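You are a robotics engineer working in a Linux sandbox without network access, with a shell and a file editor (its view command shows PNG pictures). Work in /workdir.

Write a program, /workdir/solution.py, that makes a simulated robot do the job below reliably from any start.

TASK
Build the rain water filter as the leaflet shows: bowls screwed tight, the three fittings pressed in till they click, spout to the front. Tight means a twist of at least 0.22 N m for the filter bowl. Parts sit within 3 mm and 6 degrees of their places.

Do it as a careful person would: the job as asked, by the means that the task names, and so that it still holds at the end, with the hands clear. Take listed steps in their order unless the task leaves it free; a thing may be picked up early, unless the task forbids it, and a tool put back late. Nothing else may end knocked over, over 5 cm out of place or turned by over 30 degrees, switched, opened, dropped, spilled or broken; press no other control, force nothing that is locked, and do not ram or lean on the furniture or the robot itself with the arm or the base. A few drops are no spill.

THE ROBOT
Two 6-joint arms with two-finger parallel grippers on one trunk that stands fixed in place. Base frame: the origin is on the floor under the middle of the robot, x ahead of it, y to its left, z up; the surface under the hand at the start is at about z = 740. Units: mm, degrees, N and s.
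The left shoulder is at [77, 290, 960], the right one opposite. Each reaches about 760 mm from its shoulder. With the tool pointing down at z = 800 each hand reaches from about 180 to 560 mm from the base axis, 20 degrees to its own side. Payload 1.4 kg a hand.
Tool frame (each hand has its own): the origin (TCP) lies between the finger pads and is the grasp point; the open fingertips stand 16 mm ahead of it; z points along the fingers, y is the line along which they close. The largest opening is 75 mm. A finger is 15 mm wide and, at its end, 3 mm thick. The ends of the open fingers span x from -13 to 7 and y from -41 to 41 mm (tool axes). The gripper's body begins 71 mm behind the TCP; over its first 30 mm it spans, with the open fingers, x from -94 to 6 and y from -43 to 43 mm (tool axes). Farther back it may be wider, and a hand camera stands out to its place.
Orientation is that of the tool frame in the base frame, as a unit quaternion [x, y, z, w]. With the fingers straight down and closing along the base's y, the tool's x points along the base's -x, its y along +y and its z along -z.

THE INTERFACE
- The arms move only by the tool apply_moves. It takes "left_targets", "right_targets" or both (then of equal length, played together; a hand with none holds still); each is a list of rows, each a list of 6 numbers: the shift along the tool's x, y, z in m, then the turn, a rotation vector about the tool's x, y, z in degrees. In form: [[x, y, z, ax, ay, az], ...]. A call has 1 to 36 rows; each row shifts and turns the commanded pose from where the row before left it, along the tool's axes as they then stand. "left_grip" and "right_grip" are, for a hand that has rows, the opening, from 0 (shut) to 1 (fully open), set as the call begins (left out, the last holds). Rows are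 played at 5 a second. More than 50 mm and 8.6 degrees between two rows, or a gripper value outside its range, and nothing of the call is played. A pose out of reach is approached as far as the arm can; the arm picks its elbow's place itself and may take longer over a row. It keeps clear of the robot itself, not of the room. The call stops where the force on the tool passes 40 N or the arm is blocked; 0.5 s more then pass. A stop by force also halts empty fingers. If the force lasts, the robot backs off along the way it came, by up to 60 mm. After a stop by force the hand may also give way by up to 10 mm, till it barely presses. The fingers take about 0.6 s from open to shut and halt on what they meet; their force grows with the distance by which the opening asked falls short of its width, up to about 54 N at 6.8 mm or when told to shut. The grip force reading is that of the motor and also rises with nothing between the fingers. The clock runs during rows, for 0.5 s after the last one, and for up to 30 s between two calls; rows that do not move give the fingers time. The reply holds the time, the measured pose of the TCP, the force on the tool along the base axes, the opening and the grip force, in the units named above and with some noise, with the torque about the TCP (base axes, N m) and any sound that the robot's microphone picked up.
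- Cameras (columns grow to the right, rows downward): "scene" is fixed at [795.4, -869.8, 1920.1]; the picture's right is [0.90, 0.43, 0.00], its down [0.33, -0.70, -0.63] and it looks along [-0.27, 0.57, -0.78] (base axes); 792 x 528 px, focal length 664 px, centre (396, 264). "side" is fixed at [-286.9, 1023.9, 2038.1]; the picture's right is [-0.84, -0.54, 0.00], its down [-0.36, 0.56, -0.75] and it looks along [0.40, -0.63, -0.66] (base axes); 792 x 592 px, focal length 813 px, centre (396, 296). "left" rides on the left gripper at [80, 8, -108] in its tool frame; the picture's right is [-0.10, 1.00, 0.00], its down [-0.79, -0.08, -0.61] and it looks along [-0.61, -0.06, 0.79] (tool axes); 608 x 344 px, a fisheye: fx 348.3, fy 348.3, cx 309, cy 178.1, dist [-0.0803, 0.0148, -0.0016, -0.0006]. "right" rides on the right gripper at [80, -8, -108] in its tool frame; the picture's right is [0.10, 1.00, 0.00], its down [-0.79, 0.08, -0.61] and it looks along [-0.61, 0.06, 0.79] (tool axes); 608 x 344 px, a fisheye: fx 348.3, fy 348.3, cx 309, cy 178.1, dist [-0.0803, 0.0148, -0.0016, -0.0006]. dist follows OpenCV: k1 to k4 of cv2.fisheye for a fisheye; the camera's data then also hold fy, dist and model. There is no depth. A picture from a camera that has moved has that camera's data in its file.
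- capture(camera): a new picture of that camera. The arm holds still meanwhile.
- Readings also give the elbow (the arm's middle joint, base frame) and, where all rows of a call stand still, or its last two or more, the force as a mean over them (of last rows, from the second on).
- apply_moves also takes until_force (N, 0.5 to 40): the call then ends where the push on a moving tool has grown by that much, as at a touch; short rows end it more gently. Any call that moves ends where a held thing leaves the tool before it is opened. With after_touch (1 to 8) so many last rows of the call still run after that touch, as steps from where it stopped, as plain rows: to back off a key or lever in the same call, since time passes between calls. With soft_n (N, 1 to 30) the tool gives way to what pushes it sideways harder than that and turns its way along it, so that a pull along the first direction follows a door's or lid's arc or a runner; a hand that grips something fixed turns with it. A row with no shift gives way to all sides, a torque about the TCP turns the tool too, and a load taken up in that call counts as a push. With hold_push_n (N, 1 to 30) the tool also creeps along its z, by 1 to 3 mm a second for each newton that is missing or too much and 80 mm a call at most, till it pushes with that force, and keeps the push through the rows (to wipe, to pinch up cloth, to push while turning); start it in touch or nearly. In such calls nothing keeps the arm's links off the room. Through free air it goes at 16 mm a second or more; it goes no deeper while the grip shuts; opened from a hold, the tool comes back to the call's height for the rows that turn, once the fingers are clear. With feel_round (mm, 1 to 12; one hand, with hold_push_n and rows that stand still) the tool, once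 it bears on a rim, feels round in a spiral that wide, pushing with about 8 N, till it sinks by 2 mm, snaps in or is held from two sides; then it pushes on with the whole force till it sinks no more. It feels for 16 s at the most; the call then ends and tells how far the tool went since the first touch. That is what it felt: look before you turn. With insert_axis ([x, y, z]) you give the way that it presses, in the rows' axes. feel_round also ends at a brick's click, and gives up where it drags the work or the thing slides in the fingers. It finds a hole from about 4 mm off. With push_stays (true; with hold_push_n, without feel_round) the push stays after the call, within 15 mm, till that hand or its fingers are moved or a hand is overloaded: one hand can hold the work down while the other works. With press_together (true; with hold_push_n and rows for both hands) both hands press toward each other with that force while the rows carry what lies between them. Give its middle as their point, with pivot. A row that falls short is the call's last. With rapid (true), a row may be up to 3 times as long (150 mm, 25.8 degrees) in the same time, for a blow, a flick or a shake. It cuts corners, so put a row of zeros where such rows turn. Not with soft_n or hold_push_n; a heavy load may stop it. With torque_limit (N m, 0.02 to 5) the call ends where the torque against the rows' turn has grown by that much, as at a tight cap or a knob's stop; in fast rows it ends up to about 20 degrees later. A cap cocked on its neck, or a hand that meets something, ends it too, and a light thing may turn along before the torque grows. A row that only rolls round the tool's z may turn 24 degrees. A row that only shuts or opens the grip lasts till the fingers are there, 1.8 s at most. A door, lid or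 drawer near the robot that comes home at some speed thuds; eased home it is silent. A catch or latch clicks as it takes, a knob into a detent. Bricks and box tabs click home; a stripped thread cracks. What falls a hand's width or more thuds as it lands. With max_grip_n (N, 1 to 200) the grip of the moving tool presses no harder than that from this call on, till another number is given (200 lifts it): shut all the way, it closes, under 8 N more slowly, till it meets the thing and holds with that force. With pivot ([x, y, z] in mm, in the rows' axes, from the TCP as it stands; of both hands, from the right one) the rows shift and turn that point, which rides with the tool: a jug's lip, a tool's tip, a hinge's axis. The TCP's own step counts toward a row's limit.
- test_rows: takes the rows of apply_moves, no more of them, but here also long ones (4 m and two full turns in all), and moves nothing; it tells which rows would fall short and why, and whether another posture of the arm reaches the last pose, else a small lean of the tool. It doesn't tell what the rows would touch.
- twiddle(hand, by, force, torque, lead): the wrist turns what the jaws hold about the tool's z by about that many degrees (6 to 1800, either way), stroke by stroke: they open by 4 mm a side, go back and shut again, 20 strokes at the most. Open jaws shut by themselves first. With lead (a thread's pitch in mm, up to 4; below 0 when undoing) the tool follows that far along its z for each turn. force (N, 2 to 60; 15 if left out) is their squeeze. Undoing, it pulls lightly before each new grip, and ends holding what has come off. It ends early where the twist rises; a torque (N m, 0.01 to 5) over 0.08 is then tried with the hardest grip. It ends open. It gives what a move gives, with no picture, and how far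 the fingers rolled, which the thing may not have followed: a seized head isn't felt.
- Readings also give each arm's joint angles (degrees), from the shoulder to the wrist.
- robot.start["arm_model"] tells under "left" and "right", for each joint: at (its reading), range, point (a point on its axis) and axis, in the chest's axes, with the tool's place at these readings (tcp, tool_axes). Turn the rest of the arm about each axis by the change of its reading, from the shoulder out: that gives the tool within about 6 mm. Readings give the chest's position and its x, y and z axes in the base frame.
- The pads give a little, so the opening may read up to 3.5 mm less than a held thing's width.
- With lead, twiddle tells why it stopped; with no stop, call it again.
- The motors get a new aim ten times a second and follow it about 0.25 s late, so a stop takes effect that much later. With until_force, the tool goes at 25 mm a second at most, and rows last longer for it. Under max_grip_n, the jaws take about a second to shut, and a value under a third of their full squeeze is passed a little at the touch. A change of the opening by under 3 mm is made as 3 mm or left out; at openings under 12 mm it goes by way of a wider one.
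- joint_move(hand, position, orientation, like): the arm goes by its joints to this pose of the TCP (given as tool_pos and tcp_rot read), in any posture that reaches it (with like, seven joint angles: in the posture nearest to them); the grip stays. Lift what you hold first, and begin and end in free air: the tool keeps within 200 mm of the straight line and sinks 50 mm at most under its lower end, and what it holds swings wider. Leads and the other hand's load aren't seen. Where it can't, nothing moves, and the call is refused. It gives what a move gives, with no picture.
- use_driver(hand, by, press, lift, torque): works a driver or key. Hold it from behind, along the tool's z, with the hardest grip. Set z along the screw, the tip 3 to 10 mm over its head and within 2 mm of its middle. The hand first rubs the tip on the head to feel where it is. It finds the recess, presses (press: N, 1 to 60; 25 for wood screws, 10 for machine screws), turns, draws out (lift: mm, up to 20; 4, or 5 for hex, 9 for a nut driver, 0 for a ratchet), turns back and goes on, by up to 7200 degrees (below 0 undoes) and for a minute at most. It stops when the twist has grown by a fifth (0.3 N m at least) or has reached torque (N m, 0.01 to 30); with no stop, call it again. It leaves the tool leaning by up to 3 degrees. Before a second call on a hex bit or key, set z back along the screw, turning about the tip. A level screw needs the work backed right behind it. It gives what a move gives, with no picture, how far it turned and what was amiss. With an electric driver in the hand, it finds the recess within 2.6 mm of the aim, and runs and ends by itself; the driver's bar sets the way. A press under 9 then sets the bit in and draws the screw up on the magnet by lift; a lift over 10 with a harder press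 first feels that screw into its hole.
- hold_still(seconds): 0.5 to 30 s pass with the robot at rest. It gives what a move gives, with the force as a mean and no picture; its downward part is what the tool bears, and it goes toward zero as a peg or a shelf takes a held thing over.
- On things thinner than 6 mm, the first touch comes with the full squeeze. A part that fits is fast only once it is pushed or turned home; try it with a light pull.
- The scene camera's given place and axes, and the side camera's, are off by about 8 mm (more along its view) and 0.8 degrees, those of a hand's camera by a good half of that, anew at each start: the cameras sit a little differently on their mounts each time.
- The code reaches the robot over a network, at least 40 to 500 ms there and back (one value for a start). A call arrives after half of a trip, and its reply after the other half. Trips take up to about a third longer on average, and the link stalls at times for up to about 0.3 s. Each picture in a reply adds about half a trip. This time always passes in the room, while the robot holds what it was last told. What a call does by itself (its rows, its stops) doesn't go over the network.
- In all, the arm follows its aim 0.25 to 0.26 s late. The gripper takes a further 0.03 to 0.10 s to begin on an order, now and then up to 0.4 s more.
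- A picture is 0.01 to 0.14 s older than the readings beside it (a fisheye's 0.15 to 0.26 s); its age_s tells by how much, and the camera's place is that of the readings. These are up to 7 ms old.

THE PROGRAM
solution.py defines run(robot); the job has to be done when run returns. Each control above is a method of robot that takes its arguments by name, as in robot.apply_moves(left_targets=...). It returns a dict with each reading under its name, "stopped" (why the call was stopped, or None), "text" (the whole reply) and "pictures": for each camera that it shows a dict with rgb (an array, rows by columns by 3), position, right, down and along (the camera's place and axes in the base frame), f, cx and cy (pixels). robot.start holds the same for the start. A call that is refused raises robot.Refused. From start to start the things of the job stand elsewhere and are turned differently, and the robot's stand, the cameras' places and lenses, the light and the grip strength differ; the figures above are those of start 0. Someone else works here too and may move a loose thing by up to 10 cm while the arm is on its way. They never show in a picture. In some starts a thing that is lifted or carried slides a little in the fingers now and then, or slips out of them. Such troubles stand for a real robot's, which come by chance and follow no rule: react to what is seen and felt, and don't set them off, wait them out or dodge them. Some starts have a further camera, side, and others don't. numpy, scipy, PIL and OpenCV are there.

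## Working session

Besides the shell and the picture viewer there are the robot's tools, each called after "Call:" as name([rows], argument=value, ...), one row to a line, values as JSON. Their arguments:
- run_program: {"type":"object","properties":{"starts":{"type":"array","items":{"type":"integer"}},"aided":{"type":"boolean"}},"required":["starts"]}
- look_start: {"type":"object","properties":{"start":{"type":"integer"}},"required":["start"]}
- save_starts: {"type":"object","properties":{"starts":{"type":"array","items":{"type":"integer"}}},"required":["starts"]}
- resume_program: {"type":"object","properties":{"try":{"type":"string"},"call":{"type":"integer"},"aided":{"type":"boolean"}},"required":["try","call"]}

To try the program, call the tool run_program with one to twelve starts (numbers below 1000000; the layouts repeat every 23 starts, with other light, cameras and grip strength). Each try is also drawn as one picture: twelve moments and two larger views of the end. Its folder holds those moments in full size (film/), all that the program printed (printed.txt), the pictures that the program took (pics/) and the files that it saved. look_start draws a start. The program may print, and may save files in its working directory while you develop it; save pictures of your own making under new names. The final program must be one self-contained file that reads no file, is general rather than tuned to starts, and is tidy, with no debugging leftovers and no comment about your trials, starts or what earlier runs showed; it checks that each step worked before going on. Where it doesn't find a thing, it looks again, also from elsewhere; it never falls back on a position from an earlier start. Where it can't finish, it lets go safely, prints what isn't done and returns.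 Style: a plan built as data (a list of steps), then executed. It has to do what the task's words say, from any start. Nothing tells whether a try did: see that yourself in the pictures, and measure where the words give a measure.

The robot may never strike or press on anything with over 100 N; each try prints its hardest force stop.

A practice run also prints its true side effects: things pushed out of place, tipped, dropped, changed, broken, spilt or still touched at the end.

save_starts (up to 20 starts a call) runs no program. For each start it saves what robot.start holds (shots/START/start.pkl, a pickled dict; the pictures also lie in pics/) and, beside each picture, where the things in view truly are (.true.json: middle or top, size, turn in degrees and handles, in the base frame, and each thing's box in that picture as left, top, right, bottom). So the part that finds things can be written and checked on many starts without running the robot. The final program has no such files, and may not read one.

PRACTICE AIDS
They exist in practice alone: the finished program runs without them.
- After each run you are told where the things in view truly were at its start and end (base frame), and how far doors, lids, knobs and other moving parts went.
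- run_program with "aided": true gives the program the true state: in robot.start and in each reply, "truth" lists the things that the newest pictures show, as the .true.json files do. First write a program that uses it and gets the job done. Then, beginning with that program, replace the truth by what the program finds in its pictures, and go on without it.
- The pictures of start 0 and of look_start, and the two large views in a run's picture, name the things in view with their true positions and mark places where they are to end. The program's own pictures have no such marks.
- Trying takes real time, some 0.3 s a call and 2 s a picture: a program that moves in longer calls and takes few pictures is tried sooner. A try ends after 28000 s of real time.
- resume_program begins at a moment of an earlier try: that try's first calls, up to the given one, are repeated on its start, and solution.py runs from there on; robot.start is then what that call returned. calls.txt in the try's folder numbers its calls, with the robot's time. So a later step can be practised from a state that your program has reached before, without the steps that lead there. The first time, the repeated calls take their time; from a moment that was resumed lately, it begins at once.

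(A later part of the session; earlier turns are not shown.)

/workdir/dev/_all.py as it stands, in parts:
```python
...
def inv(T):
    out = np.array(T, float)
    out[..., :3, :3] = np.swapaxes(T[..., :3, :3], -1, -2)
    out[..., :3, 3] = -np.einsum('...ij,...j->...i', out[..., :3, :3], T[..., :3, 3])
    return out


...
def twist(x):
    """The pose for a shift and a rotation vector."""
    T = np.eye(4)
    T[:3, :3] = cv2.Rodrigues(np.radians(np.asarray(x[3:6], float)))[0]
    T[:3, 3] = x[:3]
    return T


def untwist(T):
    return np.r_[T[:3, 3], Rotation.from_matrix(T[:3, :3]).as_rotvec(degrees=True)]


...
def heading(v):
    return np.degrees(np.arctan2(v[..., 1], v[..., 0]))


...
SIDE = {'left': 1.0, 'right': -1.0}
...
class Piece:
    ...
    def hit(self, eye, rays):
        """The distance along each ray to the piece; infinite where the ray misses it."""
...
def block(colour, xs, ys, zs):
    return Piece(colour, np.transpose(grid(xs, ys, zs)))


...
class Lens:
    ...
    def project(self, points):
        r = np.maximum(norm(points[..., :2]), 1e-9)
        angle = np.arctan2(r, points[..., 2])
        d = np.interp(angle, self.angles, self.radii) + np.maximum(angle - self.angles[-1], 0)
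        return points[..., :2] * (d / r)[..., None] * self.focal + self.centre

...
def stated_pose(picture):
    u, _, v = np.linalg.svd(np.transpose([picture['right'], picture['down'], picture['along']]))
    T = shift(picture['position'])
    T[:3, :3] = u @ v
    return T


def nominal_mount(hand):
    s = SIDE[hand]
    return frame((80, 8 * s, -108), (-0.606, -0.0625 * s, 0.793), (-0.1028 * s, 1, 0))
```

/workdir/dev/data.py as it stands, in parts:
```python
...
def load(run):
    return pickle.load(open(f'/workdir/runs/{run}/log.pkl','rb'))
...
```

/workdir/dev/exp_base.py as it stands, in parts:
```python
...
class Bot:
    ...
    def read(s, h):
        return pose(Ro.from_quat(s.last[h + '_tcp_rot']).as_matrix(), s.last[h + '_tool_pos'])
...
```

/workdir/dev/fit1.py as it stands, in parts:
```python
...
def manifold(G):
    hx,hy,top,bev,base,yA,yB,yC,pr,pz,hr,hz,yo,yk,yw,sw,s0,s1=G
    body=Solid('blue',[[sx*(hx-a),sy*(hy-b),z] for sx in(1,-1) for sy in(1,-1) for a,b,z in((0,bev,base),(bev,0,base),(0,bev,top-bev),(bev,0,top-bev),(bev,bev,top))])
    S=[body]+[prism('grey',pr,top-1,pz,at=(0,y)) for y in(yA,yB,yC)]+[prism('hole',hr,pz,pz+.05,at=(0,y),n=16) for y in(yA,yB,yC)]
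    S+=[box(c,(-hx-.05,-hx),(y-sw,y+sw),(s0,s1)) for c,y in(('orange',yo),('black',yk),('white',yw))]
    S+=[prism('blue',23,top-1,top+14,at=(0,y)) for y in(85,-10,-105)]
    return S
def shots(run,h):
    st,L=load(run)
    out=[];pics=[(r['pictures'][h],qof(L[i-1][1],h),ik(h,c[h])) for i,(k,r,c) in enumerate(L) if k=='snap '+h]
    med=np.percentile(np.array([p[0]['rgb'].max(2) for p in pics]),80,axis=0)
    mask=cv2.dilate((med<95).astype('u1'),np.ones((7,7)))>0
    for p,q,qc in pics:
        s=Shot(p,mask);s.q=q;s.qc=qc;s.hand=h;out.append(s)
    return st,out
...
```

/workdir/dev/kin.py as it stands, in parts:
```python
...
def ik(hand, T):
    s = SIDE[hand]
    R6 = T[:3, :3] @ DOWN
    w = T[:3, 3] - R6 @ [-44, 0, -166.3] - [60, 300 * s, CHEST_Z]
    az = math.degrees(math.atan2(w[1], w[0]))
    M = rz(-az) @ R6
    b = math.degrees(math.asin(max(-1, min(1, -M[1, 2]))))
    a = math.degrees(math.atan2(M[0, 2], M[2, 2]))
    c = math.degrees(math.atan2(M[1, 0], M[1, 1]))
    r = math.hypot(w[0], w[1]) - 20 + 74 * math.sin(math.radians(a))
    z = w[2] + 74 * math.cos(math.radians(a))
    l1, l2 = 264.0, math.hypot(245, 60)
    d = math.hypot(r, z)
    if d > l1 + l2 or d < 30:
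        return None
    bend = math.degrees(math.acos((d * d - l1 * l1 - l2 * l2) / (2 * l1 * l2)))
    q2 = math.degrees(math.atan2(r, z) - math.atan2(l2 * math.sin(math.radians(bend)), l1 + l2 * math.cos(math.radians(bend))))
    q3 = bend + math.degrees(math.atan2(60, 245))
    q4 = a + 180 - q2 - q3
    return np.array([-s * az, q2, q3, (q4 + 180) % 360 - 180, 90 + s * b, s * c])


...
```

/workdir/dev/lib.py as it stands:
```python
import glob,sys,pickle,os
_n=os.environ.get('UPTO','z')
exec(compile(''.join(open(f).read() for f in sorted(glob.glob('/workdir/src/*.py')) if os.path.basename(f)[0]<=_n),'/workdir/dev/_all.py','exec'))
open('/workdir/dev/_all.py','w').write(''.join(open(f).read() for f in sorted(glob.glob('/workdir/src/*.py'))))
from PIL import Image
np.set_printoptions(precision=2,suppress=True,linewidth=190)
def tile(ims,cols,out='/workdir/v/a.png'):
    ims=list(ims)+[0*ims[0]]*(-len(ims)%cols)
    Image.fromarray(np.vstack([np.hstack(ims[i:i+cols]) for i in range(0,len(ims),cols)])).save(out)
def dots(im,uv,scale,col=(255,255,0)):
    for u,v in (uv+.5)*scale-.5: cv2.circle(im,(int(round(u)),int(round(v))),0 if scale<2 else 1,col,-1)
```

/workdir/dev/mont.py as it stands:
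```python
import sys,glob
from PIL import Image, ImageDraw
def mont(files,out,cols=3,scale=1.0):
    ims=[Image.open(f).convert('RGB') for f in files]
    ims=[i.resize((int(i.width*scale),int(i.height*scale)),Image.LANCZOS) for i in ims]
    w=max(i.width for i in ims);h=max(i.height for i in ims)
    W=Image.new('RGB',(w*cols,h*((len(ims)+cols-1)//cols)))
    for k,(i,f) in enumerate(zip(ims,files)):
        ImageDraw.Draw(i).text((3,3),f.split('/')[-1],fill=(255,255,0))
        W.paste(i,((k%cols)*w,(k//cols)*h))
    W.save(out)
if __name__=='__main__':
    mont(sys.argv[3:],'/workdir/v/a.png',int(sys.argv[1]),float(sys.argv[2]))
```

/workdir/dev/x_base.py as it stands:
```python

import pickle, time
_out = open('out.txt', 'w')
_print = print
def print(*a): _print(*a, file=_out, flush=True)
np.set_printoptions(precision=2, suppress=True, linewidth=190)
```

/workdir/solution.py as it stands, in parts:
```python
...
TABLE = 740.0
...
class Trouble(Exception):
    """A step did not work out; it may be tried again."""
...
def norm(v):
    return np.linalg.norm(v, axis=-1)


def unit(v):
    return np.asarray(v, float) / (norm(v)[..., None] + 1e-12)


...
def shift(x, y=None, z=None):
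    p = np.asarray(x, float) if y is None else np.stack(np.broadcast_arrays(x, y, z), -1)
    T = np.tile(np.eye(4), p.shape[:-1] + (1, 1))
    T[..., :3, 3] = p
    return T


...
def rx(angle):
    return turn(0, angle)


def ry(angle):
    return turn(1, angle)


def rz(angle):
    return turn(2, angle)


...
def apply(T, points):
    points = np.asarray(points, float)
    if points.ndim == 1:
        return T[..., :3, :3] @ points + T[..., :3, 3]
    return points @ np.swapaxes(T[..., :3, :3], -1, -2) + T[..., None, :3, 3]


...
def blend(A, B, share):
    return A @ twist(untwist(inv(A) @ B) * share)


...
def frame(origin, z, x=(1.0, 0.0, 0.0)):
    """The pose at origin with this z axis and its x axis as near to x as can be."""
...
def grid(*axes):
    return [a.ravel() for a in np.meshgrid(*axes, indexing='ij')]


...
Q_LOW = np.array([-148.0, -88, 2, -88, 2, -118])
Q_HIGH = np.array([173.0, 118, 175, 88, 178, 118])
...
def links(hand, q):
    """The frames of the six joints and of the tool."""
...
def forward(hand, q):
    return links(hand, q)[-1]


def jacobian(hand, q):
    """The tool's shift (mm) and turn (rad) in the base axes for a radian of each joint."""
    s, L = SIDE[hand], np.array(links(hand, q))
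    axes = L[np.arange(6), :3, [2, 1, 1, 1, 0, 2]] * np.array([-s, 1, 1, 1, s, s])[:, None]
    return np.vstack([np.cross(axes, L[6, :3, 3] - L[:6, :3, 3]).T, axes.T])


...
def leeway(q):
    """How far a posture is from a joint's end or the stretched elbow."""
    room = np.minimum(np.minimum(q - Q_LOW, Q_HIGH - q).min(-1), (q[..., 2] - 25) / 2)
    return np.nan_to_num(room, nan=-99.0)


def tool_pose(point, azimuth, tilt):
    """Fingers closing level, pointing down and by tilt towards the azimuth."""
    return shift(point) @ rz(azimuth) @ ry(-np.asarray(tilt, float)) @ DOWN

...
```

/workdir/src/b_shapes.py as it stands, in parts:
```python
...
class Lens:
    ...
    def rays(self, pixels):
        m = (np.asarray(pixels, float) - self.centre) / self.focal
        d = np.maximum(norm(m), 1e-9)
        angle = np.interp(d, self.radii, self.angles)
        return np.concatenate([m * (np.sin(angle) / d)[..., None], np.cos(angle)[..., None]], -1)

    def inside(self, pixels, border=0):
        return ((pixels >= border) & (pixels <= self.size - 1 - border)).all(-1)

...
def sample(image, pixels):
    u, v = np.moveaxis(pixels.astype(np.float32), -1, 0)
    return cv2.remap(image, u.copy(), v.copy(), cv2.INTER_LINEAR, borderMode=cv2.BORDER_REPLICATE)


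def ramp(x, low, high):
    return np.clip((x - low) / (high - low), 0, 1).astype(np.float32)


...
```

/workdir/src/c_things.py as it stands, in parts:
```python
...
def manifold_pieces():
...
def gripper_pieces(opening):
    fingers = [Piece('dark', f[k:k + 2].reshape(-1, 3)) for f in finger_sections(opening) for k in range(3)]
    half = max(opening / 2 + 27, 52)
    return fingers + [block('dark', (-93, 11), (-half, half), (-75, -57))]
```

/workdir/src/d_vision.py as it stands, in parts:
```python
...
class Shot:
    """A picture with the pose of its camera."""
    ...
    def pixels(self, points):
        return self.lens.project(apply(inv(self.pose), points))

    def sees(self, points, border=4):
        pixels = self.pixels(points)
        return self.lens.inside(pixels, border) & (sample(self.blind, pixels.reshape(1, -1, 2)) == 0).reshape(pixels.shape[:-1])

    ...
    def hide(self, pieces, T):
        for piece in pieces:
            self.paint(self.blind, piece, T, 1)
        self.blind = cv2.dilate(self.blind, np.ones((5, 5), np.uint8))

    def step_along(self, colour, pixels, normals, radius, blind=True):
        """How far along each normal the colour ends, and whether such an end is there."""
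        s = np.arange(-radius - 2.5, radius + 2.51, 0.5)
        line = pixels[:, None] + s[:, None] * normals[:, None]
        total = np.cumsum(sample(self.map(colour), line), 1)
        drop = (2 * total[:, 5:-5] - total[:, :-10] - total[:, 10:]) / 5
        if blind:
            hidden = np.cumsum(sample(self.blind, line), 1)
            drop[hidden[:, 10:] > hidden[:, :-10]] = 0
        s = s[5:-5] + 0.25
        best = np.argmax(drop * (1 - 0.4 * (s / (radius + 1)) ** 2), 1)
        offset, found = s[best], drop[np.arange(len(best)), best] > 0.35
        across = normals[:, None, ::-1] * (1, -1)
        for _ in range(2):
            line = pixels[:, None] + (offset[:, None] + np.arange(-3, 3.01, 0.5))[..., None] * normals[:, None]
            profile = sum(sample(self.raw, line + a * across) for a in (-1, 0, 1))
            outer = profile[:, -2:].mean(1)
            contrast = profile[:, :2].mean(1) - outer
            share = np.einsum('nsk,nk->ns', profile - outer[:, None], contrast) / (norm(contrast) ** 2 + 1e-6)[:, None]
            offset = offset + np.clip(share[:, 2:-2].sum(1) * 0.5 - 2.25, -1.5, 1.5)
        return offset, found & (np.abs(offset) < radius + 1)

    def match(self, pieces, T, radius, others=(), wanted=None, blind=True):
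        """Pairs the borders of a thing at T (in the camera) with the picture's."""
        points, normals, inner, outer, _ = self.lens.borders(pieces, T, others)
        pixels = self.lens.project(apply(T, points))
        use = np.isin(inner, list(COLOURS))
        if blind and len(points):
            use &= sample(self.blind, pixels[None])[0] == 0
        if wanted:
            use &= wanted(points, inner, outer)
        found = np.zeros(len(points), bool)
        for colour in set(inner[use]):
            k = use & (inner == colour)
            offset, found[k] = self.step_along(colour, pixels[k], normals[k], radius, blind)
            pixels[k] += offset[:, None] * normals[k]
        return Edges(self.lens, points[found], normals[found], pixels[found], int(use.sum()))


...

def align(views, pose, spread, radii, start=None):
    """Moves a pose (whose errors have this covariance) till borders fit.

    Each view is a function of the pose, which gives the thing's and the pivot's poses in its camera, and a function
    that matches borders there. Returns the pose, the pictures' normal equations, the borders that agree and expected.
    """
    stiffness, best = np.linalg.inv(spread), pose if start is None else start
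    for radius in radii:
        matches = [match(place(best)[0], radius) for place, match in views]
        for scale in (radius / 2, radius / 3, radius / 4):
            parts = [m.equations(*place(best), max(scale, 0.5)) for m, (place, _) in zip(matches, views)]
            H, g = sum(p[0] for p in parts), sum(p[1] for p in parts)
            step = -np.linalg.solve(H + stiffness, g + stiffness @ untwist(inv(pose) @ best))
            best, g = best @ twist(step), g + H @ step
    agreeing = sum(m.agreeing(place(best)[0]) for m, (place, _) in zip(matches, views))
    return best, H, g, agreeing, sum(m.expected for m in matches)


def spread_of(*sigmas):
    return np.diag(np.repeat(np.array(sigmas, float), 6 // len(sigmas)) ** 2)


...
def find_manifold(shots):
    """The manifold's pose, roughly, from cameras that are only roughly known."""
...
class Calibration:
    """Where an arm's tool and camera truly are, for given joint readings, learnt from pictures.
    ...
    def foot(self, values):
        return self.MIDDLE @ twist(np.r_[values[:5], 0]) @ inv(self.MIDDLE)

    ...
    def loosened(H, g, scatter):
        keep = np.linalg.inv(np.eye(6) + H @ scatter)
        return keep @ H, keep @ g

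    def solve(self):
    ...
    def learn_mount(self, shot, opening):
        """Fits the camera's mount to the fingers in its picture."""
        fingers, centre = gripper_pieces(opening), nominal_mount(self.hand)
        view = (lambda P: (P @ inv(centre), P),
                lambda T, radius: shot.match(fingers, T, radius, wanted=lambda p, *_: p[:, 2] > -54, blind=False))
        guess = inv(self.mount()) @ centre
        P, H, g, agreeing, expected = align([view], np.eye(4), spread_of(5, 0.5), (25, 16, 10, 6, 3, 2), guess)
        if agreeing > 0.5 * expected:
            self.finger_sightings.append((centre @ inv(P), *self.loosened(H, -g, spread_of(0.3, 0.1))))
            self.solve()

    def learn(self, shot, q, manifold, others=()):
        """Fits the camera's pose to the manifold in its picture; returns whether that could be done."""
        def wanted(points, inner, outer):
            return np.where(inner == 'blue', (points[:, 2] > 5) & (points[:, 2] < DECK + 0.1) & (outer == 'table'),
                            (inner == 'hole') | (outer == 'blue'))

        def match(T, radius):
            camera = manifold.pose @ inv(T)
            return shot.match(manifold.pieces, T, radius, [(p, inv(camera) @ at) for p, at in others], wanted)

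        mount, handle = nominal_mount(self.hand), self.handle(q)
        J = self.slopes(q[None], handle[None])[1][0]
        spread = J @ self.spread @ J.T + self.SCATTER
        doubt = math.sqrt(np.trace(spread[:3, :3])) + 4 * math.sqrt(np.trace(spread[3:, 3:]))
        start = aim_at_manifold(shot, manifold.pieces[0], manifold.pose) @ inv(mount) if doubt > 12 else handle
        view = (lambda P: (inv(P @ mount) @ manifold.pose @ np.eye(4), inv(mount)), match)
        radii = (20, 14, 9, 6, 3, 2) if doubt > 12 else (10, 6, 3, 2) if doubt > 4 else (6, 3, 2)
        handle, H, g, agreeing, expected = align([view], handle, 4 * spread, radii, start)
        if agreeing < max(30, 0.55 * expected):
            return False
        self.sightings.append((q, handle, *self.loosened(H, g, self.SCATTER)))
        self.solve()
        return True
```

```bash
cd /workdir; python3 - <<'E'
s=open('src/d_vision.py').read()
s=s.replace("def align(views, pose, spread, radii, start=None):","def align(views, pose, spread, radii, start=None, sense=1):")
s=s.replace("""    Each view is a function of the pose, which gives the thing's and the pivot's poses in its camera, and a function
    that matches borders there. Returns""","""    Each view is a function of the pose, which gives the thing's and the pivot's poses in its camera, and a function
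    that matches borders there; sense is -1 where the pose is the camera's. Returns""")
s=s.replace("sum(p[0] for p in parts), sum(p[1] for p in parts)","sum(p[0] for p in parts), sense * sum(p[1] for p in parts)")
a=s.index("        fingers, centre = gripper_pieces");b=s.index("    def learn(self")
s=s[:a]+'''        fingers = gripper_pieces(opening)
        view = (lambda mount: (inv(mount), np.eye(4)),
                lambda T, radius: shot.match(fingers, T, radius, wanted=lambda p, *_: p[:, 2] > -54, blind=False))
        mount, H, g, agreeing, expected = align([view], nominal_mount(self.hand), spread_of(*self.PRIOR[11:]),
                                                (25, 16, 10, 6, 3, 2), self.mount(), -1)
        if agreeing > 0.5 * expected:
            self.finger_sightings.append((mount, *self.loosened(H, g, spread_of(0.3, 0.1))))
            self.solve()

    def camera(self, q, sighting=None):
        """The camera's pose, with what its own picture says about it."""
        handle = self.handle(q)
        if sighting:
            _, pose, H, g = sighting
            handle = handle @ twist(-self.SCATTER @ (g + H @ untwist(inv(pose) @ handle)))
        return handle @ nominal_mount(self.hand)

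'''+s[b:]
s=s.replace(" @ manifold.pose @ np.eye(4)"," @ manifold.pose").replace("4 * spread, radii, start)","4 * spread, radii, start, -1)")
s=s.replace("returns whether that could be done","returns the sighting, if there is one").replace("            return False\n        self.sightings","            return None\n        self.sightings").replace("        self.solve()\n        return True","        self.solve()\n        return self.sightings[-1]")
open('src/d_vision.py','w').write(s)
E
cat > dev/t3.py <<'E'
from lib import *
import types,time
MP=manifold_pieces()
for s in range(0,40):
    st=pickle.load(open(f'/workdir/shots/{s}/start.pkl','rb'));shots=[];out=[]
    t=time.time()
    for c,p in st['pictures'].items():
        sh=Shot(p,stated_pose(p),[])
        if c in SIDE:
            cal=Calibration(c);cal.learn_mount(sh,75.);out.append((len(cal.finger_sightings),cal.values[11:14].round(1)))
        shots.append(sh)
    M=find_manifold(shots);M2=find_manifold([x for x,c in zip(shots,st['pictures']) if c!='side'])
    if s<23 or min(o[0] for o in out)==0:print(s,M[:2,3],heading(M[:3,0]).round(),M2[:2,3],heading(M2[:3,0]).round(),out if s in(2,13,14) else [o[0] for o in out],round(time.time()-t,1))
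E
cd dev;export OMP_NUM_THREADS=1 OPENBLAS_NUM_THREADS=1; python3 t3.py; cd ..; python3 dev/mont.py 2 1 shots/14/pics/000_scene.png shots/14/pics/000_side.png
```

```text
Traceback (most recent call last):
  File "/workdir/dev/t3.py", line 12, in <module>
    M=find_manifold(shots);M2=find_manifold([x for x,c in zip(shots,st['pictures']) if c!='side'])
  File "/workdir/dev/_all.py", line 511, in find_manifold
    blue = sum(plan_view(s, 'blue', TABLE + 25, xs, ys) for s in shots)
  File "/workdir/dev/_all.py", line 511, in <genexpr>
    blue = sum(plan_view(s, 'blue', TABLE + 25, xs, ys) for s in shots)
               ~~~~~~~~~^^^^^^^^^^^^^^^^^^^^^^^^^^^^^^^
  File "/workdir/dev/_all.py", line 504, in plan_view
    return sample(shot.map(colour), shot.pixels(points)) * shot.sees(points)
                                                           ~~~~~~~~~^^^^^^^^
  File "/workdir/dev/_all.py", line 403, in sees
    return self.lens.inside(pixels, border) & (sample(self.blind, pixels.reshape(1, -1, 2)) == 0).reshape(pixels.shape[:-1])
                                               ~~~~~~^^^^^^^^^^^^^^^^^^^^^^^^^^^^^^^^^^^^^^
  File "/workdir/dev/_all.py", line 301, in sample
    return cv2.remap(image, u.copy(), v.copy(), cv2.INTER_LINEAR, borderMode=cv2.BORDER_REPLICATE)
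           ~~~~~~~~~^^^^^^^^^^^^^^^^^^^^^^^^^^^^^^^^^^^^^^^^^^^^^^^^^^^^^^^^^^^^^^^^^^^^^^^^^^^^^^
cv2.error: OpenCV(4.12.0) /io/opencv/modules/imgproc/src/imgwarp.cpp:1713: error: (-215:Assertion failed) dst.cols < SHRT_MAX && dst.rows < SHRT_MAX && src.cols < SHRT_MAX && src.rows < SHRT_MAX in function 'remap'
```

View /workdir/v/a.png

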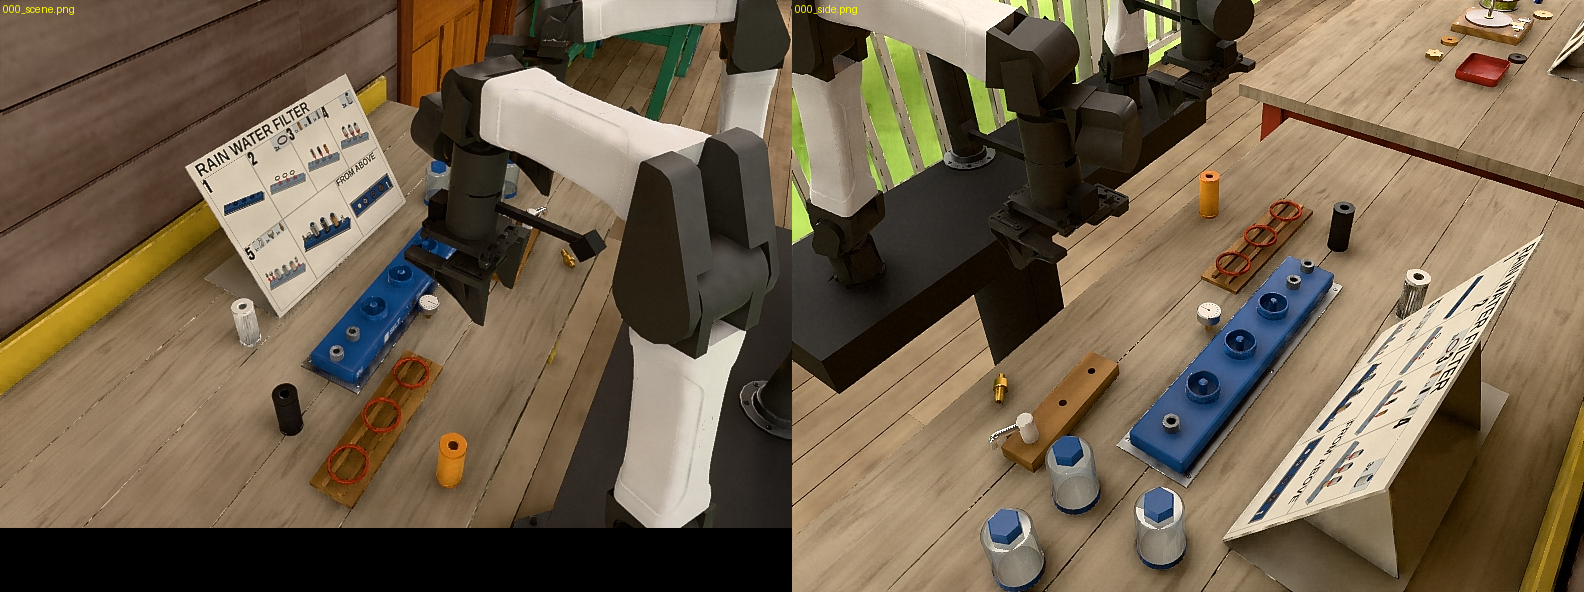

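```bash
cd /workdir; python3 - <<'E'
s=open('src/d_vision.py').read()
s=s.replace("""        return self.lens.inside(pixels, border) & (sample(self.blind, pixels.reshape(1, -1, 2)) == 0).reshape(pixels.shape[:-1])""","""        return self.lens.inside(pixels, border) & (pick(self.blind, pixels) == 0)""")
s=s.replace("sample(self.blind, pixels[None])[0] == 0","pick(self.blind, pixels) == 0").replace("if blind and len(points):","if blind:")
open('src/d_vision.py','w').write(s)
s=open('src/b_shapes.py').read()
s=s.replace("def ramp(","""def pick(image, pixels):
    u, v = np.moveaxis(np.clip(np.round(pixels), 0, np.array(image.shape[1::-1]) - 1).astype(int), -1, 0)
    return image[v, u]


def ramp(""")
open('src/b_shapes.py','w').write(s)
E
cd dev;export OMP_NUM_THREADS=1 OPENBLAS_NUM_THREADS=1; python3 t3.py; python3 - <<'E'
from lib import *
st=pickle.load(open('/workdir/shots/14/start.pkl','rb'));p=st['pictures']['side'];L=Lens(p);C=stated_pose(p)
def on(uv,z):
    d=C[:3,:3]@L.rays(np.array(uv,float));return C[:3,3]+d*(z-C[2,3])/d[2]
for z in(900,920,940):print(z,on((43,357),z),on((400,90),z))
print('edge',on((0,545),740),on((205,372),740),on((440,110),740),on((790,200),740))
E
```

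```text
0 [ 480. -150.] 0.0 [ 480. -155.] 0.0 [1, 1] 0.4
1 [ 540. -145.] 0.0 [ 545. -140.] 0.0 [1, 1] 0.4
2 [ 475. -110.] 0.0 [ 480. -100.] 0.0 [(1, array([ 2.3,  1.1, -2.6])), (1, array([-2.9, -1.3, -2. ]))] 0.3
3 [ 540. -145.] 0.0 [ 540. -150.] 0.0 [1, 1] 0.2
4 [ 540. -135.] 0.0 [ 535. -130.] 0.0 [1, 1] 0.3
5 [500.   5.] 0.0 [495.   5.] 0.0 [1, 1] 0.4
6 [ 530. -100.] 0.0 [ 530. -105.] 0.0 [1, 1] 0.3
7 [ 480. -105.] 0.0 [ 465. -110.] 0.0 [1, 1] 0.3
8 [550. -30.] 0.0 [545. -35.] 0.0 [1, 1] 0.3
9 [530. -55.] 0.0 [535. -25.] 0.0 [1, 1] 0.4
10 [ 520. -195.] 0.0 [ 535. -195.] 0.0 [1, 1] 0.4
11 [ 585. -115.] 0.0 [ 600. -120.] 0.0 [1, 1] 0.3
12 [490. -80.] 0.0 [490. -75.] 0.0 [1, 1] 0.3
13 [495. -85.] 0.0 [490. -85.] 0.0 [(1, array([ 1.8, -3.4,  1.7])), (1, array([2. , 4.6, 2.5]))] 0.3
14 [545. -30.] 0.0 [535. -20.] 0.0 [(1, array([-3.1,  0.4,  4.3])), (1, array([-2.2, -0.2, -6. ]))] 0.3
15 [540. -95.] 0.0 [540. -95.] 0.0 [1, 1] 0.3
16 [485.   5.] 0.0 [485.   0.] 0.0 [1, 1] 0.3
17 [545. -45.] 0.0 [535. -50.] 0.0 [1, 1] 0.2
18 [535.   5.] 0.0 [525.   0.] 0.0 [1, 1] 0.2
19 [ 495. -145.] 0.0 [ 500. -155.] 0.0 [1, 1] 0.2
20 [490.   5.] 0.0 [470.  15.] 0.0 [1, 1] 0.3
21 [ 595. -105.] 0.0 [ 595. -110.] 0.0 [1, 1] 0.3
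22 [570.   5.] 0.0 [575.  15.] 0.0 [1, 1] 0.3
900 [ 228.43 -424.42  900.  ] [197.4  349.24 900.  ]
920 [ 249.9  -431.43  920.  ] [219.93 315.65 920.  ]
940 [ 271.36 -438.44  940.  ] [242.46 282.06 940.  ]
edge [ 267.42 -572.56  740.  ] [ 272.   -256.21  740.  ] [145.57 588.1  740.  ] [869.33 659.97 740.  ]
```

```bash
cd /workdir/dev; python3 - <<'E'
from lib import *
def ray(s,c,uv):
    p=pickle.load(open(f'/workdir/shots/{s}/start.pkl','rb'))['pictures'][c];C=stated_pose(p);return C[:3,3],C[:3,:3]@Lens(p).rays(np.array(uv,float))
def tri(*R):
    A=sum(np.eye(3)-np.outer(d,d) for o,d in R);return np.linalg.solve(A,sum((np.eye(3)-np.outer(d,d))@o for o,d in R))
o,d=ray(0,'scene',(190,345));o2,d2=ray(14,'side',(43,357))
for z in (820,840,860,880,900):print(z,o+d*(z-o[2])/d[2],o2+d2*(z-o2[2])/d2[2])
E
cd ..; python3 dev/mont.py 3 .75 shots/{1,5,11,20,21,22}/pics/000_scene.png
```

```text
820 [ 141.31 -418.63  820.  ] [ 142.58 -396.37  820.  ]
840 [ 153.2  -426.83  840.  ] [ 164.04 -403.38  840.  ]
860 [ 165.09 -435.03  860.  ] [ 185.51 -410.39  860.  ]
880 [ 176.99 -443.24  880.  ] [ 206.97 -417.4   880.  ]
900 [ 188.88 -451.44  900.  ] [ 228.43 -424.42  900.  ]
```

View /workdir/v/a.png

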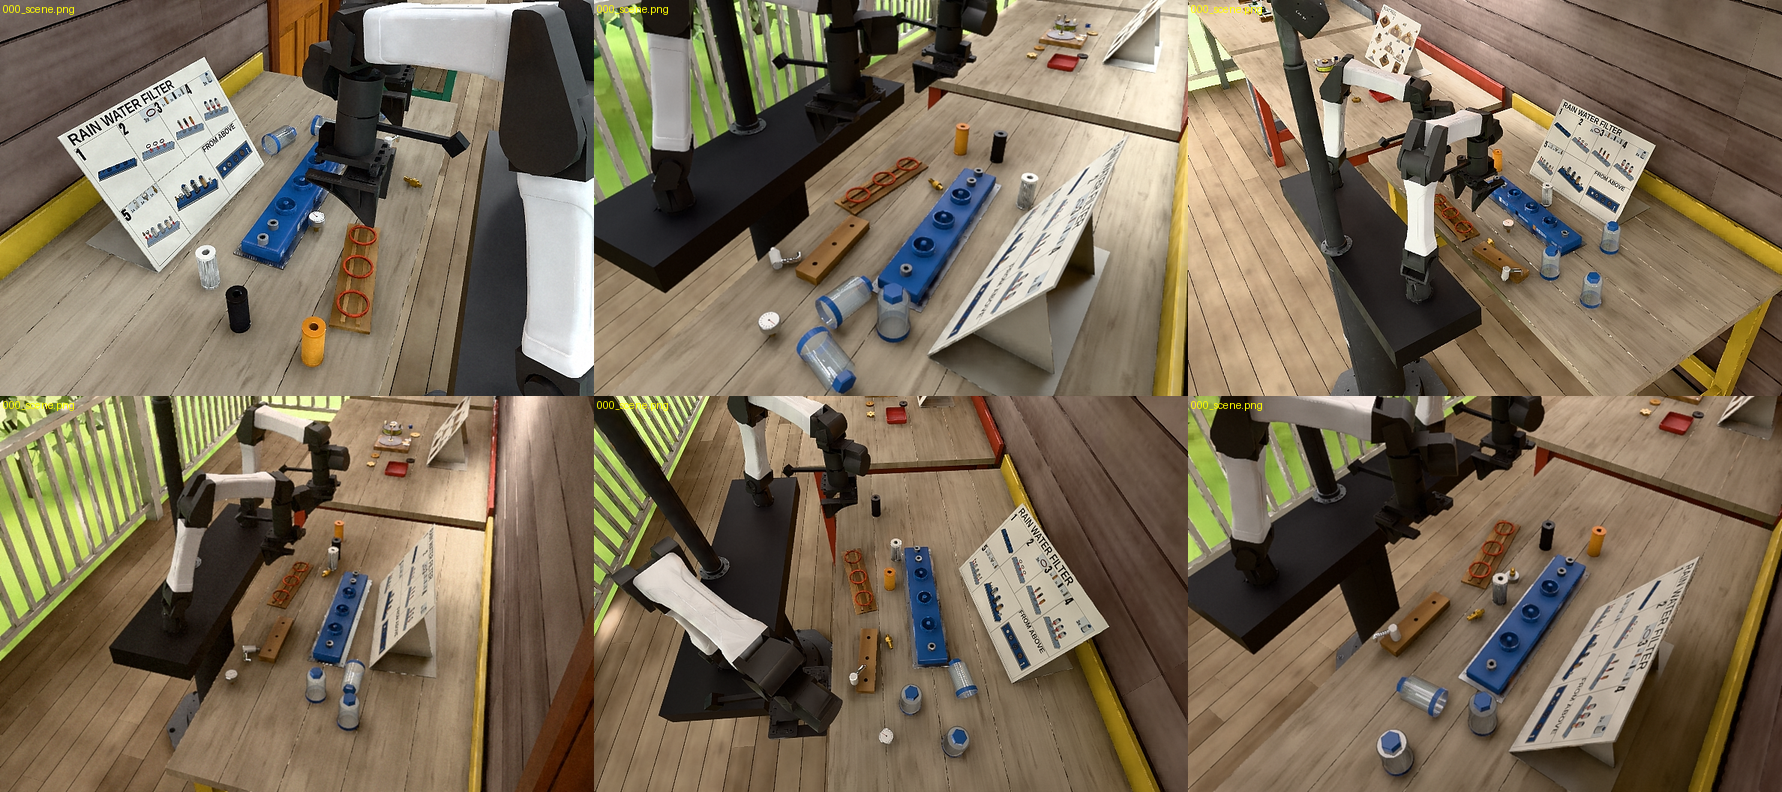

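```bash
cd /workdir; cat > src/e_arm.py <<'E'


# ---------------------------------------------------------------- an arm

class Arm:
    """One arm, steered by its joints; they are soft and lag behind their aim by their friction."""
    STIFFNESS = np.array([80.0, 80, 80, 10, 10, 10])
    RUN_UP = np.array([0.5, 0.8, 0.8, 1.2, 1.2, 1.2])

    def __init__(self, robot, hand):
        self.robot, self.hand, self.calibration = robot, hand, Calibration(hand)
        self.lag = {1: np.array([0.45, 1.15, 0.65, 0.85, 0.6, 0.55]), -1: np.array([-0.45, -1.6, -1.2, -0.85, -0.6, -0.55])}
        self.way, self.trim = np.ones(6), np.zeros(6)
        self.tints, self.held, self.grasp, self.sounds, self.synced = [], None, None, '', True
        self.read(robot.start)
        self.aim = self.reading.copy()

    def read(self, reply):
        q = np.delete(reply[self.hand + '_joint angles'], 2)
        J = np.radians(jacobian(self.hand, q)[:3])
        short = reply[self.hand + '_tool_pos'] - forward(self.hand, q)[:3, 3]
        self.reading = q + J.T @ np.linalg.solve(J @ J.T + np.eye(3), short)
        self.opening = float(reply[self.hand + '_opening'])
        self.force = np.array(reply.get(self.hand + '_mean force', reply[self.hand + '_contact_force']), float)
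        self.torque = np.array(reply[self.hand + '_torque'], float)
        self.sounds += ' '.join(line for line in reply.get('text', '').lower().splitlines() if 'sound' in line)

    @property
    def q(self):
        return self.reading + Calibration.PLAY * np.clip((self.aim - self.reading) / 0.3, -1, 1)

    @property
    def tool(self):
        return self.calibration.tool(self.q)

    def joints(self, T):
        return self.calibration.joints(T)

    def lead(self):
        return np.where(self.way > 0, self.lag[1], self.lag[-1]) + self.trim

    def play(self, aims, opening=None, **options):
        """Sends the joints through these aims, one a row."""
        poses, last = [forward(self.hand, self.aim)], self.aim
        steps = []
        for aim in np.clip(aims, Q_LOW + 0.3, Q_HIGH - 0.3):
            aim[2] = max(aim[2], 17.0)
            span = untwist(inv(forward(self.hand, last)) @ forward(self.hand, aim))
            count = int(max(norm(span[:3]) / 42, norm(span[3:]) / 7.5)) + 1
            steps += [last + (aim - last) * (k + 1) / count for k in range(count)]
            last = aim
        poses += list(forward(self.hand, steps))
        rows = [(untwist(inv(a) @ b) / (1000, 1000, 1000, 1, 1, 1)).tolist() for a, b in zip(poses, poses[1:])]
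        if opening is not None:
            options[self.hand + '_grip'] = float(np.clip(opening / 75, 0, 1))
        for k in range(0, len(rows), 36):
            reply = self.robot.apply_moves(**{self.hand + '_targets': rows[k:k + 36]}, **options)
            self.read(reply)
            self.aim = steps[k:k + 36][-1]
            if reply['stopped']:
                self.aim, self.synced = self.reading.copy(), False
                raise Trouble(f"the {self.hand} arm was stopped: {reply['stopped']}")

    def resync(self):
        """Makes the aim known again after a stop; the hand has to be in free air."""
        T = forward(self.hand, self.reading)
        aim = self.reading.copy()
        try:
            self.read(self.robot.joint_move(hand=self.hand, position=T[:3, 3].tolist(), like=np.insert(aim, 2, 0).tolist(),
                                            orientation=Rotation.from_matrix(T[:3, :3]).as_quat().tolist()))
            self.aim = aim
        except self.robot.Refused:
            pass
        self.synced = True

    def wait(self, rows=2, opening=None, **options):
        self.play([self.aim] * rows, opening, **options)

    def aims_for(self, postures, extra=0.0):
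        """Aims that lead the postures by the friction of the joints as they move."""
        aims, last = [], self.q
        for q in postures:
            moved = np.abs(q - last) > 0.12
            way = np.where(moved, np.sign(q - last), self.way)
            self.trim[way != self.way] = 0
            self.way, last = way, np.where(moved, q, last)
            aims.append(q + self.lead() + extra)
        return aims

    def follow(self, postures, opening=None, rest=2, **options):
        aims = self.aims_for(postures)
        self.play(aims + aims[-1:] * rest, opening, **options)

    def line(self, goal, step=8.0):
        """Postures along the straight line from where the tool is, slowing down at the end."""
        span = untwist(inv(self.tool) @ goal)
        count = int(max(norm(span[:3]), 4 * norm(span[3:])) / step) + 1
        shares = np.r_[np.arange(1, count), count - 0.55, count - 0.2, count] / count
        postures = self.joints(np.array([blend(self.tool, goal, s) for s in shares]))
        if leeway(postures).min() < 0:
            raise Trouble(f'a pose is out of reach of the {self.hand} arm')
        return postures

    def glide(self, goal, step=8.0, opening=None):
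        self.follow(self.line(goal, step), opening)

    def miss(self, goal, point=(0, 0, 0)):
        """How far a point of the tool lies from where it would be at the goal."""
        return apply(self.tool, point) - apply(goal, point)

    def settle(self, goal, back, point=(0, 0, 0), tolerance=1.0, tries=4):
        """Runs up to the goal from back (a shift), again and again till the point is close across that way."""
        q, start = self.joints(goal), self.joints(shift(back) @ goal)
        if min(leeway(q), leeway(start)) < 0:
            raise Trouble(f'a pose is out of reach of the {self.hand} arm')
        way = np.where(q >= start, 1, -1)
        start = q - way * np.maximum(np.abs(q - start), self.RUN_UP)
        trim = np.zeros(6)
        for attempt in range(tries):
            aims = self.aims_for([start, start])
            self.way, self.trim = way, trim
            self.play(aims + [start + (q - start) * s + self.lead() for s in (0.3, 0.55, 0.75, 0.9, 1, 1, 1)])
            error = np.clip(q - self.q, -1, 1)
            for sign, lag in self.lag.items():
                lag += 0.15 * (error + trim) * (way == sign)
            trim = 0.85 * trim + (0.65 if attempt == 0 else 0.4) * error
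            self.trim = self.aim - q - np.where(way > 0, self.lag[1], self.lag[-1])
            miss = self.miss(goal, point)
            if norm(np.cross(miss, unit(back))) < tolerance * (1 + 0.15 * attempt) and norm(miss) < 3 * tolerance:
                break

    def bend_for(self, force, point, torque=(0, 0, 0)):
        """How much farther the joints have to aim for the tool to exert this force at a place, and this torque."""
        J = jacobian(self.hand, self.reading)
        moment = np.cross(point - self.tool[:3, 3], force) / 1000 + torque
        return np.degrees((J[:3].T @ force / 1000 + J[3:].T @ moment) / self.STIFFNESS)
E
cat > src/f_cell.py <<'E'


# ---------------------------------------------------------------- the work place

def gripper_balls(opening):
    """Balls that fill the gripper, its wrist and its camera: x, y, z and radius in the tool frame."""
    balls = []
    for z in (14.5, 10, 4, -3, -11, -20, -30, -41, -52):
        near, far, inner, outer = (np.interp(-z, -FINGER[:, 0], FINGER[:, k]) for k in (1, 2, 3, 5))
        r = (outer - inner) / 2
        balls += [(x, side * (opening / 2 + inner + r), z, r) for side in (1, -1)
                  for x in np.linspace(near - r, far + r, int((near - far) / max(5, 1.6 * r)) + 1)]
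    wide = max(opening / 2 + 15, 43)
    balls += [(x, y, -70, 13) for x in (-80, -61, -42, -22, -3) for y in np.linspace(-wide, wide, 6)]
    balls += [(x, y, -90, 20) for x in (-73, -42, -10) for y in (-22, 22)]
    balls += [(-44, 0, z, r) for z, r in ((-118, 32), (-145, 34), (-175, 42))]
    return np.array(balls + [(x, 0, -126, 9) for x in (0, 17, 34, 51)] + [(83, y, -121, 22) for y in (-8, 8)])


def gaps(points, radii, obstacles, far=60.0):
    """The least gap between each set of balls and the obstacles, given as (pieces, pose)."""
    least = np.minimum((points[..., 2] - radii).min(1) - TABLE, far)
    for pieces, T in obstacles:
        local = apply(inv(T), points)
        for piece in pieces:
            low, high = piece.points.min(0), piece.points.max(0)
            rough = norm(np.maximum(np.maximum(low - local, local - high), 0))
            row, ball = np.nonzero(rough - radii < np.maximum(least, 0)[:, None])
            exact = (local[row, ball] @ piece.normals.T + piece.offsets).max(1, initial=-np.inf)
            np.minimum.at(least, row, np.where(exact > 0, np.maximum(exact, rough[row, ball]), exact) - radii[ball])
    return least


@dataclass(eq=False)
class Thing:
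    kind: object
    pose: np.ndarray = None
    spread: np.ndarray = field(default_factory=lambda: spread_of(4, 3))
    place: np.ndarray = None
    done: bool = False

    @property
    def pieces(self):
        return self.kind.pieces


class Cell:
    """The robot and what it knows of the things before it."""
    PLATFORM = [block('dark', (-100, 200), (-460, 460), (820, 900))]

    def __init__(self, robot):
        self.robot = robot
        self.arms = {hand: Arm(robot, hand) for hand in SIDE}
        self.manifold, self.things, self.unknown = None, [], []
        self.random = np.random.default_rng(0)

    def other(self, arm):
        return next(a for a in self.arms.values() if a is not arm)

    def standing(self, *but):
        held = [arm.held for arm in self.arms.values()]
        return [t for t in [self.manifold, *self.things] if t.pose is not None and t not in but and t not in held]

    def scenery(self, *but):
        return [(t.pieces, t.pose) for t in self.standing(*but)]

    # -- moving

    def clearance(self, arm, q, opening=None, but=(), load=True, extra=()):
        """The least gap, for each posture, between the arm with its load and anything else."""
        q = np.atleast_2d(q)
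        balls = gripper_balls(arm.opening if opening is None else opening)
        if load and arm.held:
            filling = arm.held.kind.balls
            balls = np.vstack([balls, np.c_[apply(arm.grasp, filling[:, :3]), filling[:, 3]]])
        frames = [arm.calibration.foot(arm.calibration.values) @ T for T in links(arm.hand, q + arm.calibration.values[5:11])]
        elbow, wrist = frames[2][:, :3, 3], frames[3][:, :3, 3]
        fore = np.stack([wrist + (elbow - wrist) * s for s in (0, 0.25, 0.5)], 1)
        points = np.concatenate([apply(frames[6], balls[:, :3]), fore], 1)
        obstacles = self.scenery(*but) + self.unknown + [(self.PLATFORM, np.eye(4)), *extra]
        return gaps(points, np.r_[balls[:, 3], 45, 45, 40], obstacles)

    def path(self, arm, corners, step):
        postures = []
        for a, b in zip(corners, corners[1:]):
            count = int(np.abs((b - a) * (9, 10, 7, 5, 4, 4)).max() / step) + 1
            postures += [a + (b - a) * (k + 1) / count for k in range(count)]
        return np.array(postures)

    def route(self, arm, goal):
        """Corners of a way through free air to a posture."""
        start = arm.q
        ends = self.clearance(arm, [start, goal])
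        lifts = [np.array([0, -a, -b, 0, 0, 0]) for a, b in ((0, 0), (7, 0), (14, 0), (24, -4), (36, -10), (12, 14))]
        ways = sorted(((a, b) for a in lifts for b in lifts), key=lambda pair: np.abs(pair).sum())
        ways = [[start + a, goal + b] for a, b in ways]
        ways += [[start + a, (start + goal) / 2 + lifts[3] + self.random.normal(0, 15, 6), goal + b]
                 for a in lifts[1:] for b in lifts[1:]]
        best = (-np.inf, None)
        for middle in ways:
            corners = [start, *middle, goal]
            postures = self.path(arm, corners, 16)
            if leeway(postures).min() < min(1, leeway(start), leeway(goal)) - 0.01:
                continue
            tips = forward(arm.hand, np.vstack([start, postures, goal]))[:, :3, 3]
            need = np.minimum(25, np.minimum(ends[0] - 2 + 0.2 * norm(tips[1:-1] - tips[0]),
                                             ends[1] - 2 + 0.2 * norm(tips[1:-1] - tips[-1])))
            spare = (self.clearance(arm, postures) - need).min()
            if spare > best[0]:
                best = (spare, corners)
            if spare >= 0:
                break
        if best[0] < -12:
            raise Trouble(f'no free way for the {arm.hand} arm')
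        return best[1]

    def travel(self, arm, goal, opening=None):
        """Takes the arm to a posture, after moving the other one out of the way."""
        if not np.allclose(goal, self.rest_posture(arm)):
            self.park(self.other(arm))
        if not arm.synced:
            arm.resync()
        corners = self.route(arm, goal)
        postures = self.path(arm, corners, 7.5)
        pace = np.where(self.clearance(arm, postures) > 45, 4, 2)
        chosen, k = [], 0
        while k < len(postures) - 1:
            chosen.append(postures[k])
            k += pace[k:k + 6].min()
        arm.follow(chosen + [goal], opening)

    @staticmethod
    def rest_posture(arm):
        return np.array([-38.0, 0, 95, 75, 90, 0])

    def park(self, arm):
        if np.abs(arm.q - self.rest_posture(arm)).max() > 6:
            self.travel(arm, self.rest_posture(arm))

    # -- looking

    def look(self, arm):
        """Takes a picture with the hand's camera, and learns from the manifold in it."""
        picture = self.robot.capture(camera=arm.hand)['pictures'][arm.hand]
        calibration, q = arm.calibration, arm.q
        shot = Shot(picture, calibration.camera(q), arm.tints)
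        if len(calibration.finger_sightings) < 3 and not arm.held:
            calibration.learn_mount(shot, arm.opening)
        shot.pose = calibration.camera(q)
        shot.hide(gripper_pieces(arm.opening), inv(calibration.mount()))
        others = self.scenery(self.manifold) + ([(arm.held.pieces, arm.tool @ arm.grasp)] if arm.held else [])
        deck = apply(self.manifold.pose, np.transpose(grid([-40, 40], np.linspace(-210, 210, 8), [DECK])))
        sighting = calibration.learn(shot, q, self.manifold, others) if shot.sees(deck).sum() >= 4 else None
        shot.arm, shot.q, shot.sighting = arm, q, sighting
        shot.pose = calibration.camera(q, sighting)
        return shot

    def viewpoint(self, arm, target, azimuth, depression, distance, roll=0.0):
        """A free posture from which the camera sees the target past the fingers, as nearly as can be from there."""
        a, d, r = grid(np.arange(-60, 61, 15), np.arange(-30, 31, 10), np.array([1, 1.15, 1.3, 1.55, 1.9]))
        cost = np.abs(a) / 30 + np.abs(d) / 15 + (r - 1) * 5
        sight = shift(target) @ rz(azimuth + a) @ ry(np.clip(depression + d, 12, 88) + 90) @ rz(90.0 + roll)
        cameras = sight @ shift(0, 0, -distance * r) @ rx(-13.0)
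        postures = arm.joints(cameras @ inv(arm.calibration.mount()))
        order = [k for k in np.argsort(cost) if leeway(postures[k]) > 4]
        for k in order[:120]:
            if self.in_sight(cameras[k], target) and self.clearance(arm, postures[k])[0] > 22:
                return postures[k]
        return None

    def in_sight(self, camera, target):
        eye = camera[:3, 3]
        reach = norm(target - eye) - 45
        for pieces, T in self.scenery():
            local, ray = apply(inv(T), eye), unit(target - eye) @ T[:3, :3]
            if any(piece.hit(local, ray[None])[0] < reach for piece in pieces):
                return False
        return True

    def bearing(self, arm, point):
        return heading(point - (60, 300 * SIDE[arm.hand], 0))

    def calibrate(self, arm):
        """Looks at the manifold from several sides; returns the pictures."""
        s, shots = SIDE[arm.hand], []
        for y, azimuth, depression, distance, roll in ((30, -10, 50, 400, 0), (130, -35, 55, 300, 10), (150, 15, 35, 300, -12),
                                                       (-20, -50, 28, 300, -8), (0, 5, 42, 260, 14), (-110, -30, 35, 330, 0)):
            target = apply(self.manifold.pose, (0, y * s, DECK))
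            posture = self.viewpoint(arm, target, azimuth * s, depression, distance, roll)
            if posture is not None:
                self.travel(arm, posture)
                shots.append(self.look(arm))
        if len(arm.calibration.sightings) < 3:
            raise Trouble(f'the {arm.hand} camera does not make out the manifold')
        return shots

    def table_points(self):
        x, y, _ = self.manifold.pose[:3, 3]
        points = np.transpose(grid(np.arange(x - 260, x + 240, 30), np.arange(y - 570, y + 600, 30), [TABLE + 15]))
        behind = (points[:, 0] > x + 130) & (np.abs(points[:, 1] - y + 55) < 190)
        return points[~behind & (norm(np.abs(points[:, :2]) - (60, 300)) < 690)]

    def sweep(self, arm, points, wanted, model):
        """Yields pictures till each point on the arm's side has been seen as often as wanted says."""
        s = SIDE[arm.hand]
        radius, swing, height, tilt, roll = grid([200, 280, 360, 440], np.arange(-60, 61, 12), [930, 1010], [0, 18, 36], [-35, 0, 35])
        spots = np.c_[60 + radius * np.cos(np.radians(swing)), 300 * s + radius * np.sin(np.radians(swing)), height]
        postures = arm.joints(tool_pose(spots, swing + roll, tilt))
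        postures = postures[leeway(postures) > 5]
        postures = postures[self.clearance(arm, postures) > 25]
        seen = apply(inv(arm.calibration.tool(postures) @ arm.calibration.mount()), points)
        pixels = model.lens.project(seen)
        blind = cv2.dilate(model.blind, np.ones((25, 25), np.uint8))
        covers = model.lens.inside(pixels, 22) & (pick(blind, pixels) == 0) & (norm(seen) < 520)
        for _ in range(7):
            gain = covers @ (np.maximum(wanted, 0) ** 2 * (points[:, 1] * s > -60))
            best = np.argmax(gain / (1 + np.abs(postures - arm.q).max(1) / 300))
            if gain[best] < 12:
                return
            self.travel(arm, postures[best])
            wanted -= covers[best]
            covers[np.abs(postures - postures[best]).max(1) < 20] = False
            yield self.look(arm)
E
cat > dev/e6.py <<'E'
import types
def dump(cell,shots,name='shots.pkl'):
    pickle.dump((cell.manifold.pose,cell.robot.start.get('truth'),[dict(pic=s.pic,pose=s.arm.calibration.camera(s.q,s.sighting),hand=s.arm.hand,mount=s.arm.calibration.mount(),opening=s.opening,truth=s.truth,sighted=s.sighting is not None) for s in shots]),open(name,'wb'))
class Spy:
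    def __init__(s,r): s.r=r
    def __getattr__(s,n): return getattr(s.r,n)
    def capture(s,**k):
        s.cap=s.r.capture(**k);return s.cap
_look=Cell.look
def look(self,arm):
    sh=_look(self,arm);sh.pic=self.robot.cap['pictures'][arm.hand];sh.truth=self.robot.cap.get('truth');sh.opening=arm.opening
    c=arm.calibration
    print('look',arm.hand,sh.sighting is not None,None if sh.sighting is None else untwist(inv(sh.sighting[1])@c.handle(sh.q)));return sh
Cell.look=look
def run(robot):
    cell=Cell(Spy(robot))
    M=find_manifold([Shot(p,stated_pose(p),[]) for p in robot.start['pictures'].values()])
    cell.manifold=Thing(types.SimpleNamespace(pieces=manifold_pieces()),M)
    cell.unknown=[([block('',(-300,300),(-700,700),(0,100)),block('',(125,400),(-300,200),(0,290))],M)]
    shots=[];pts=cell.table_points();want=np.full(len(pts),2)
    try:
        for arm in cell.arms.values():
            arm.calibration.learn_mount(Shot(robot.start['pictures'][arm.hand],None,arm.tints),75.)
            new=cell.calibrate(arm);shots+=new
            for s in new:want-=s.sees(pts,22)&(norm(pts-s.pose[:3,3])<520)&(s is new[0] or s is new[2])
            shots+=list(cell.sweep(arm,pts,want,new[0]))
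            print(arm.calibration.values,np.sqrt(np.diag(arm.calibration.spread)),np.bincount(np.maximum(want,0)))
        for t in robot.start['truth']:
            if t['name'] in('hose tail','pressure gauge','outlet spout','pleated cartridge') or (t['name']=='filter bowl' and t['tilt']>20):
                p=np.array(t['centre']);arm=cell.arms['left' if p[1]>0 else 'right']
                for da,dep in((-35,35),(30,55)):
                    q=cell.viewpoint(arm,p,cell.bearing(arm,p)+da,dep,190)
                    if q is not None: cell.travel(arm,q);shots.append(cell.look(arm))
        for arm in cell.arms.values():print(arm.calibration.values)
    finally: dump(cell,shots)
E
cat > mk.sh <<'E'
#!/bin/bash
cd /workdir; cat src/*.py dev/x_base.py "$@" > solution.py; python3 -m py_compile solution.py && rm -rf __pycache__
E
chmod +x mk.sh; ./mk.sh dev/e6.py
```

```text
(no output)
```

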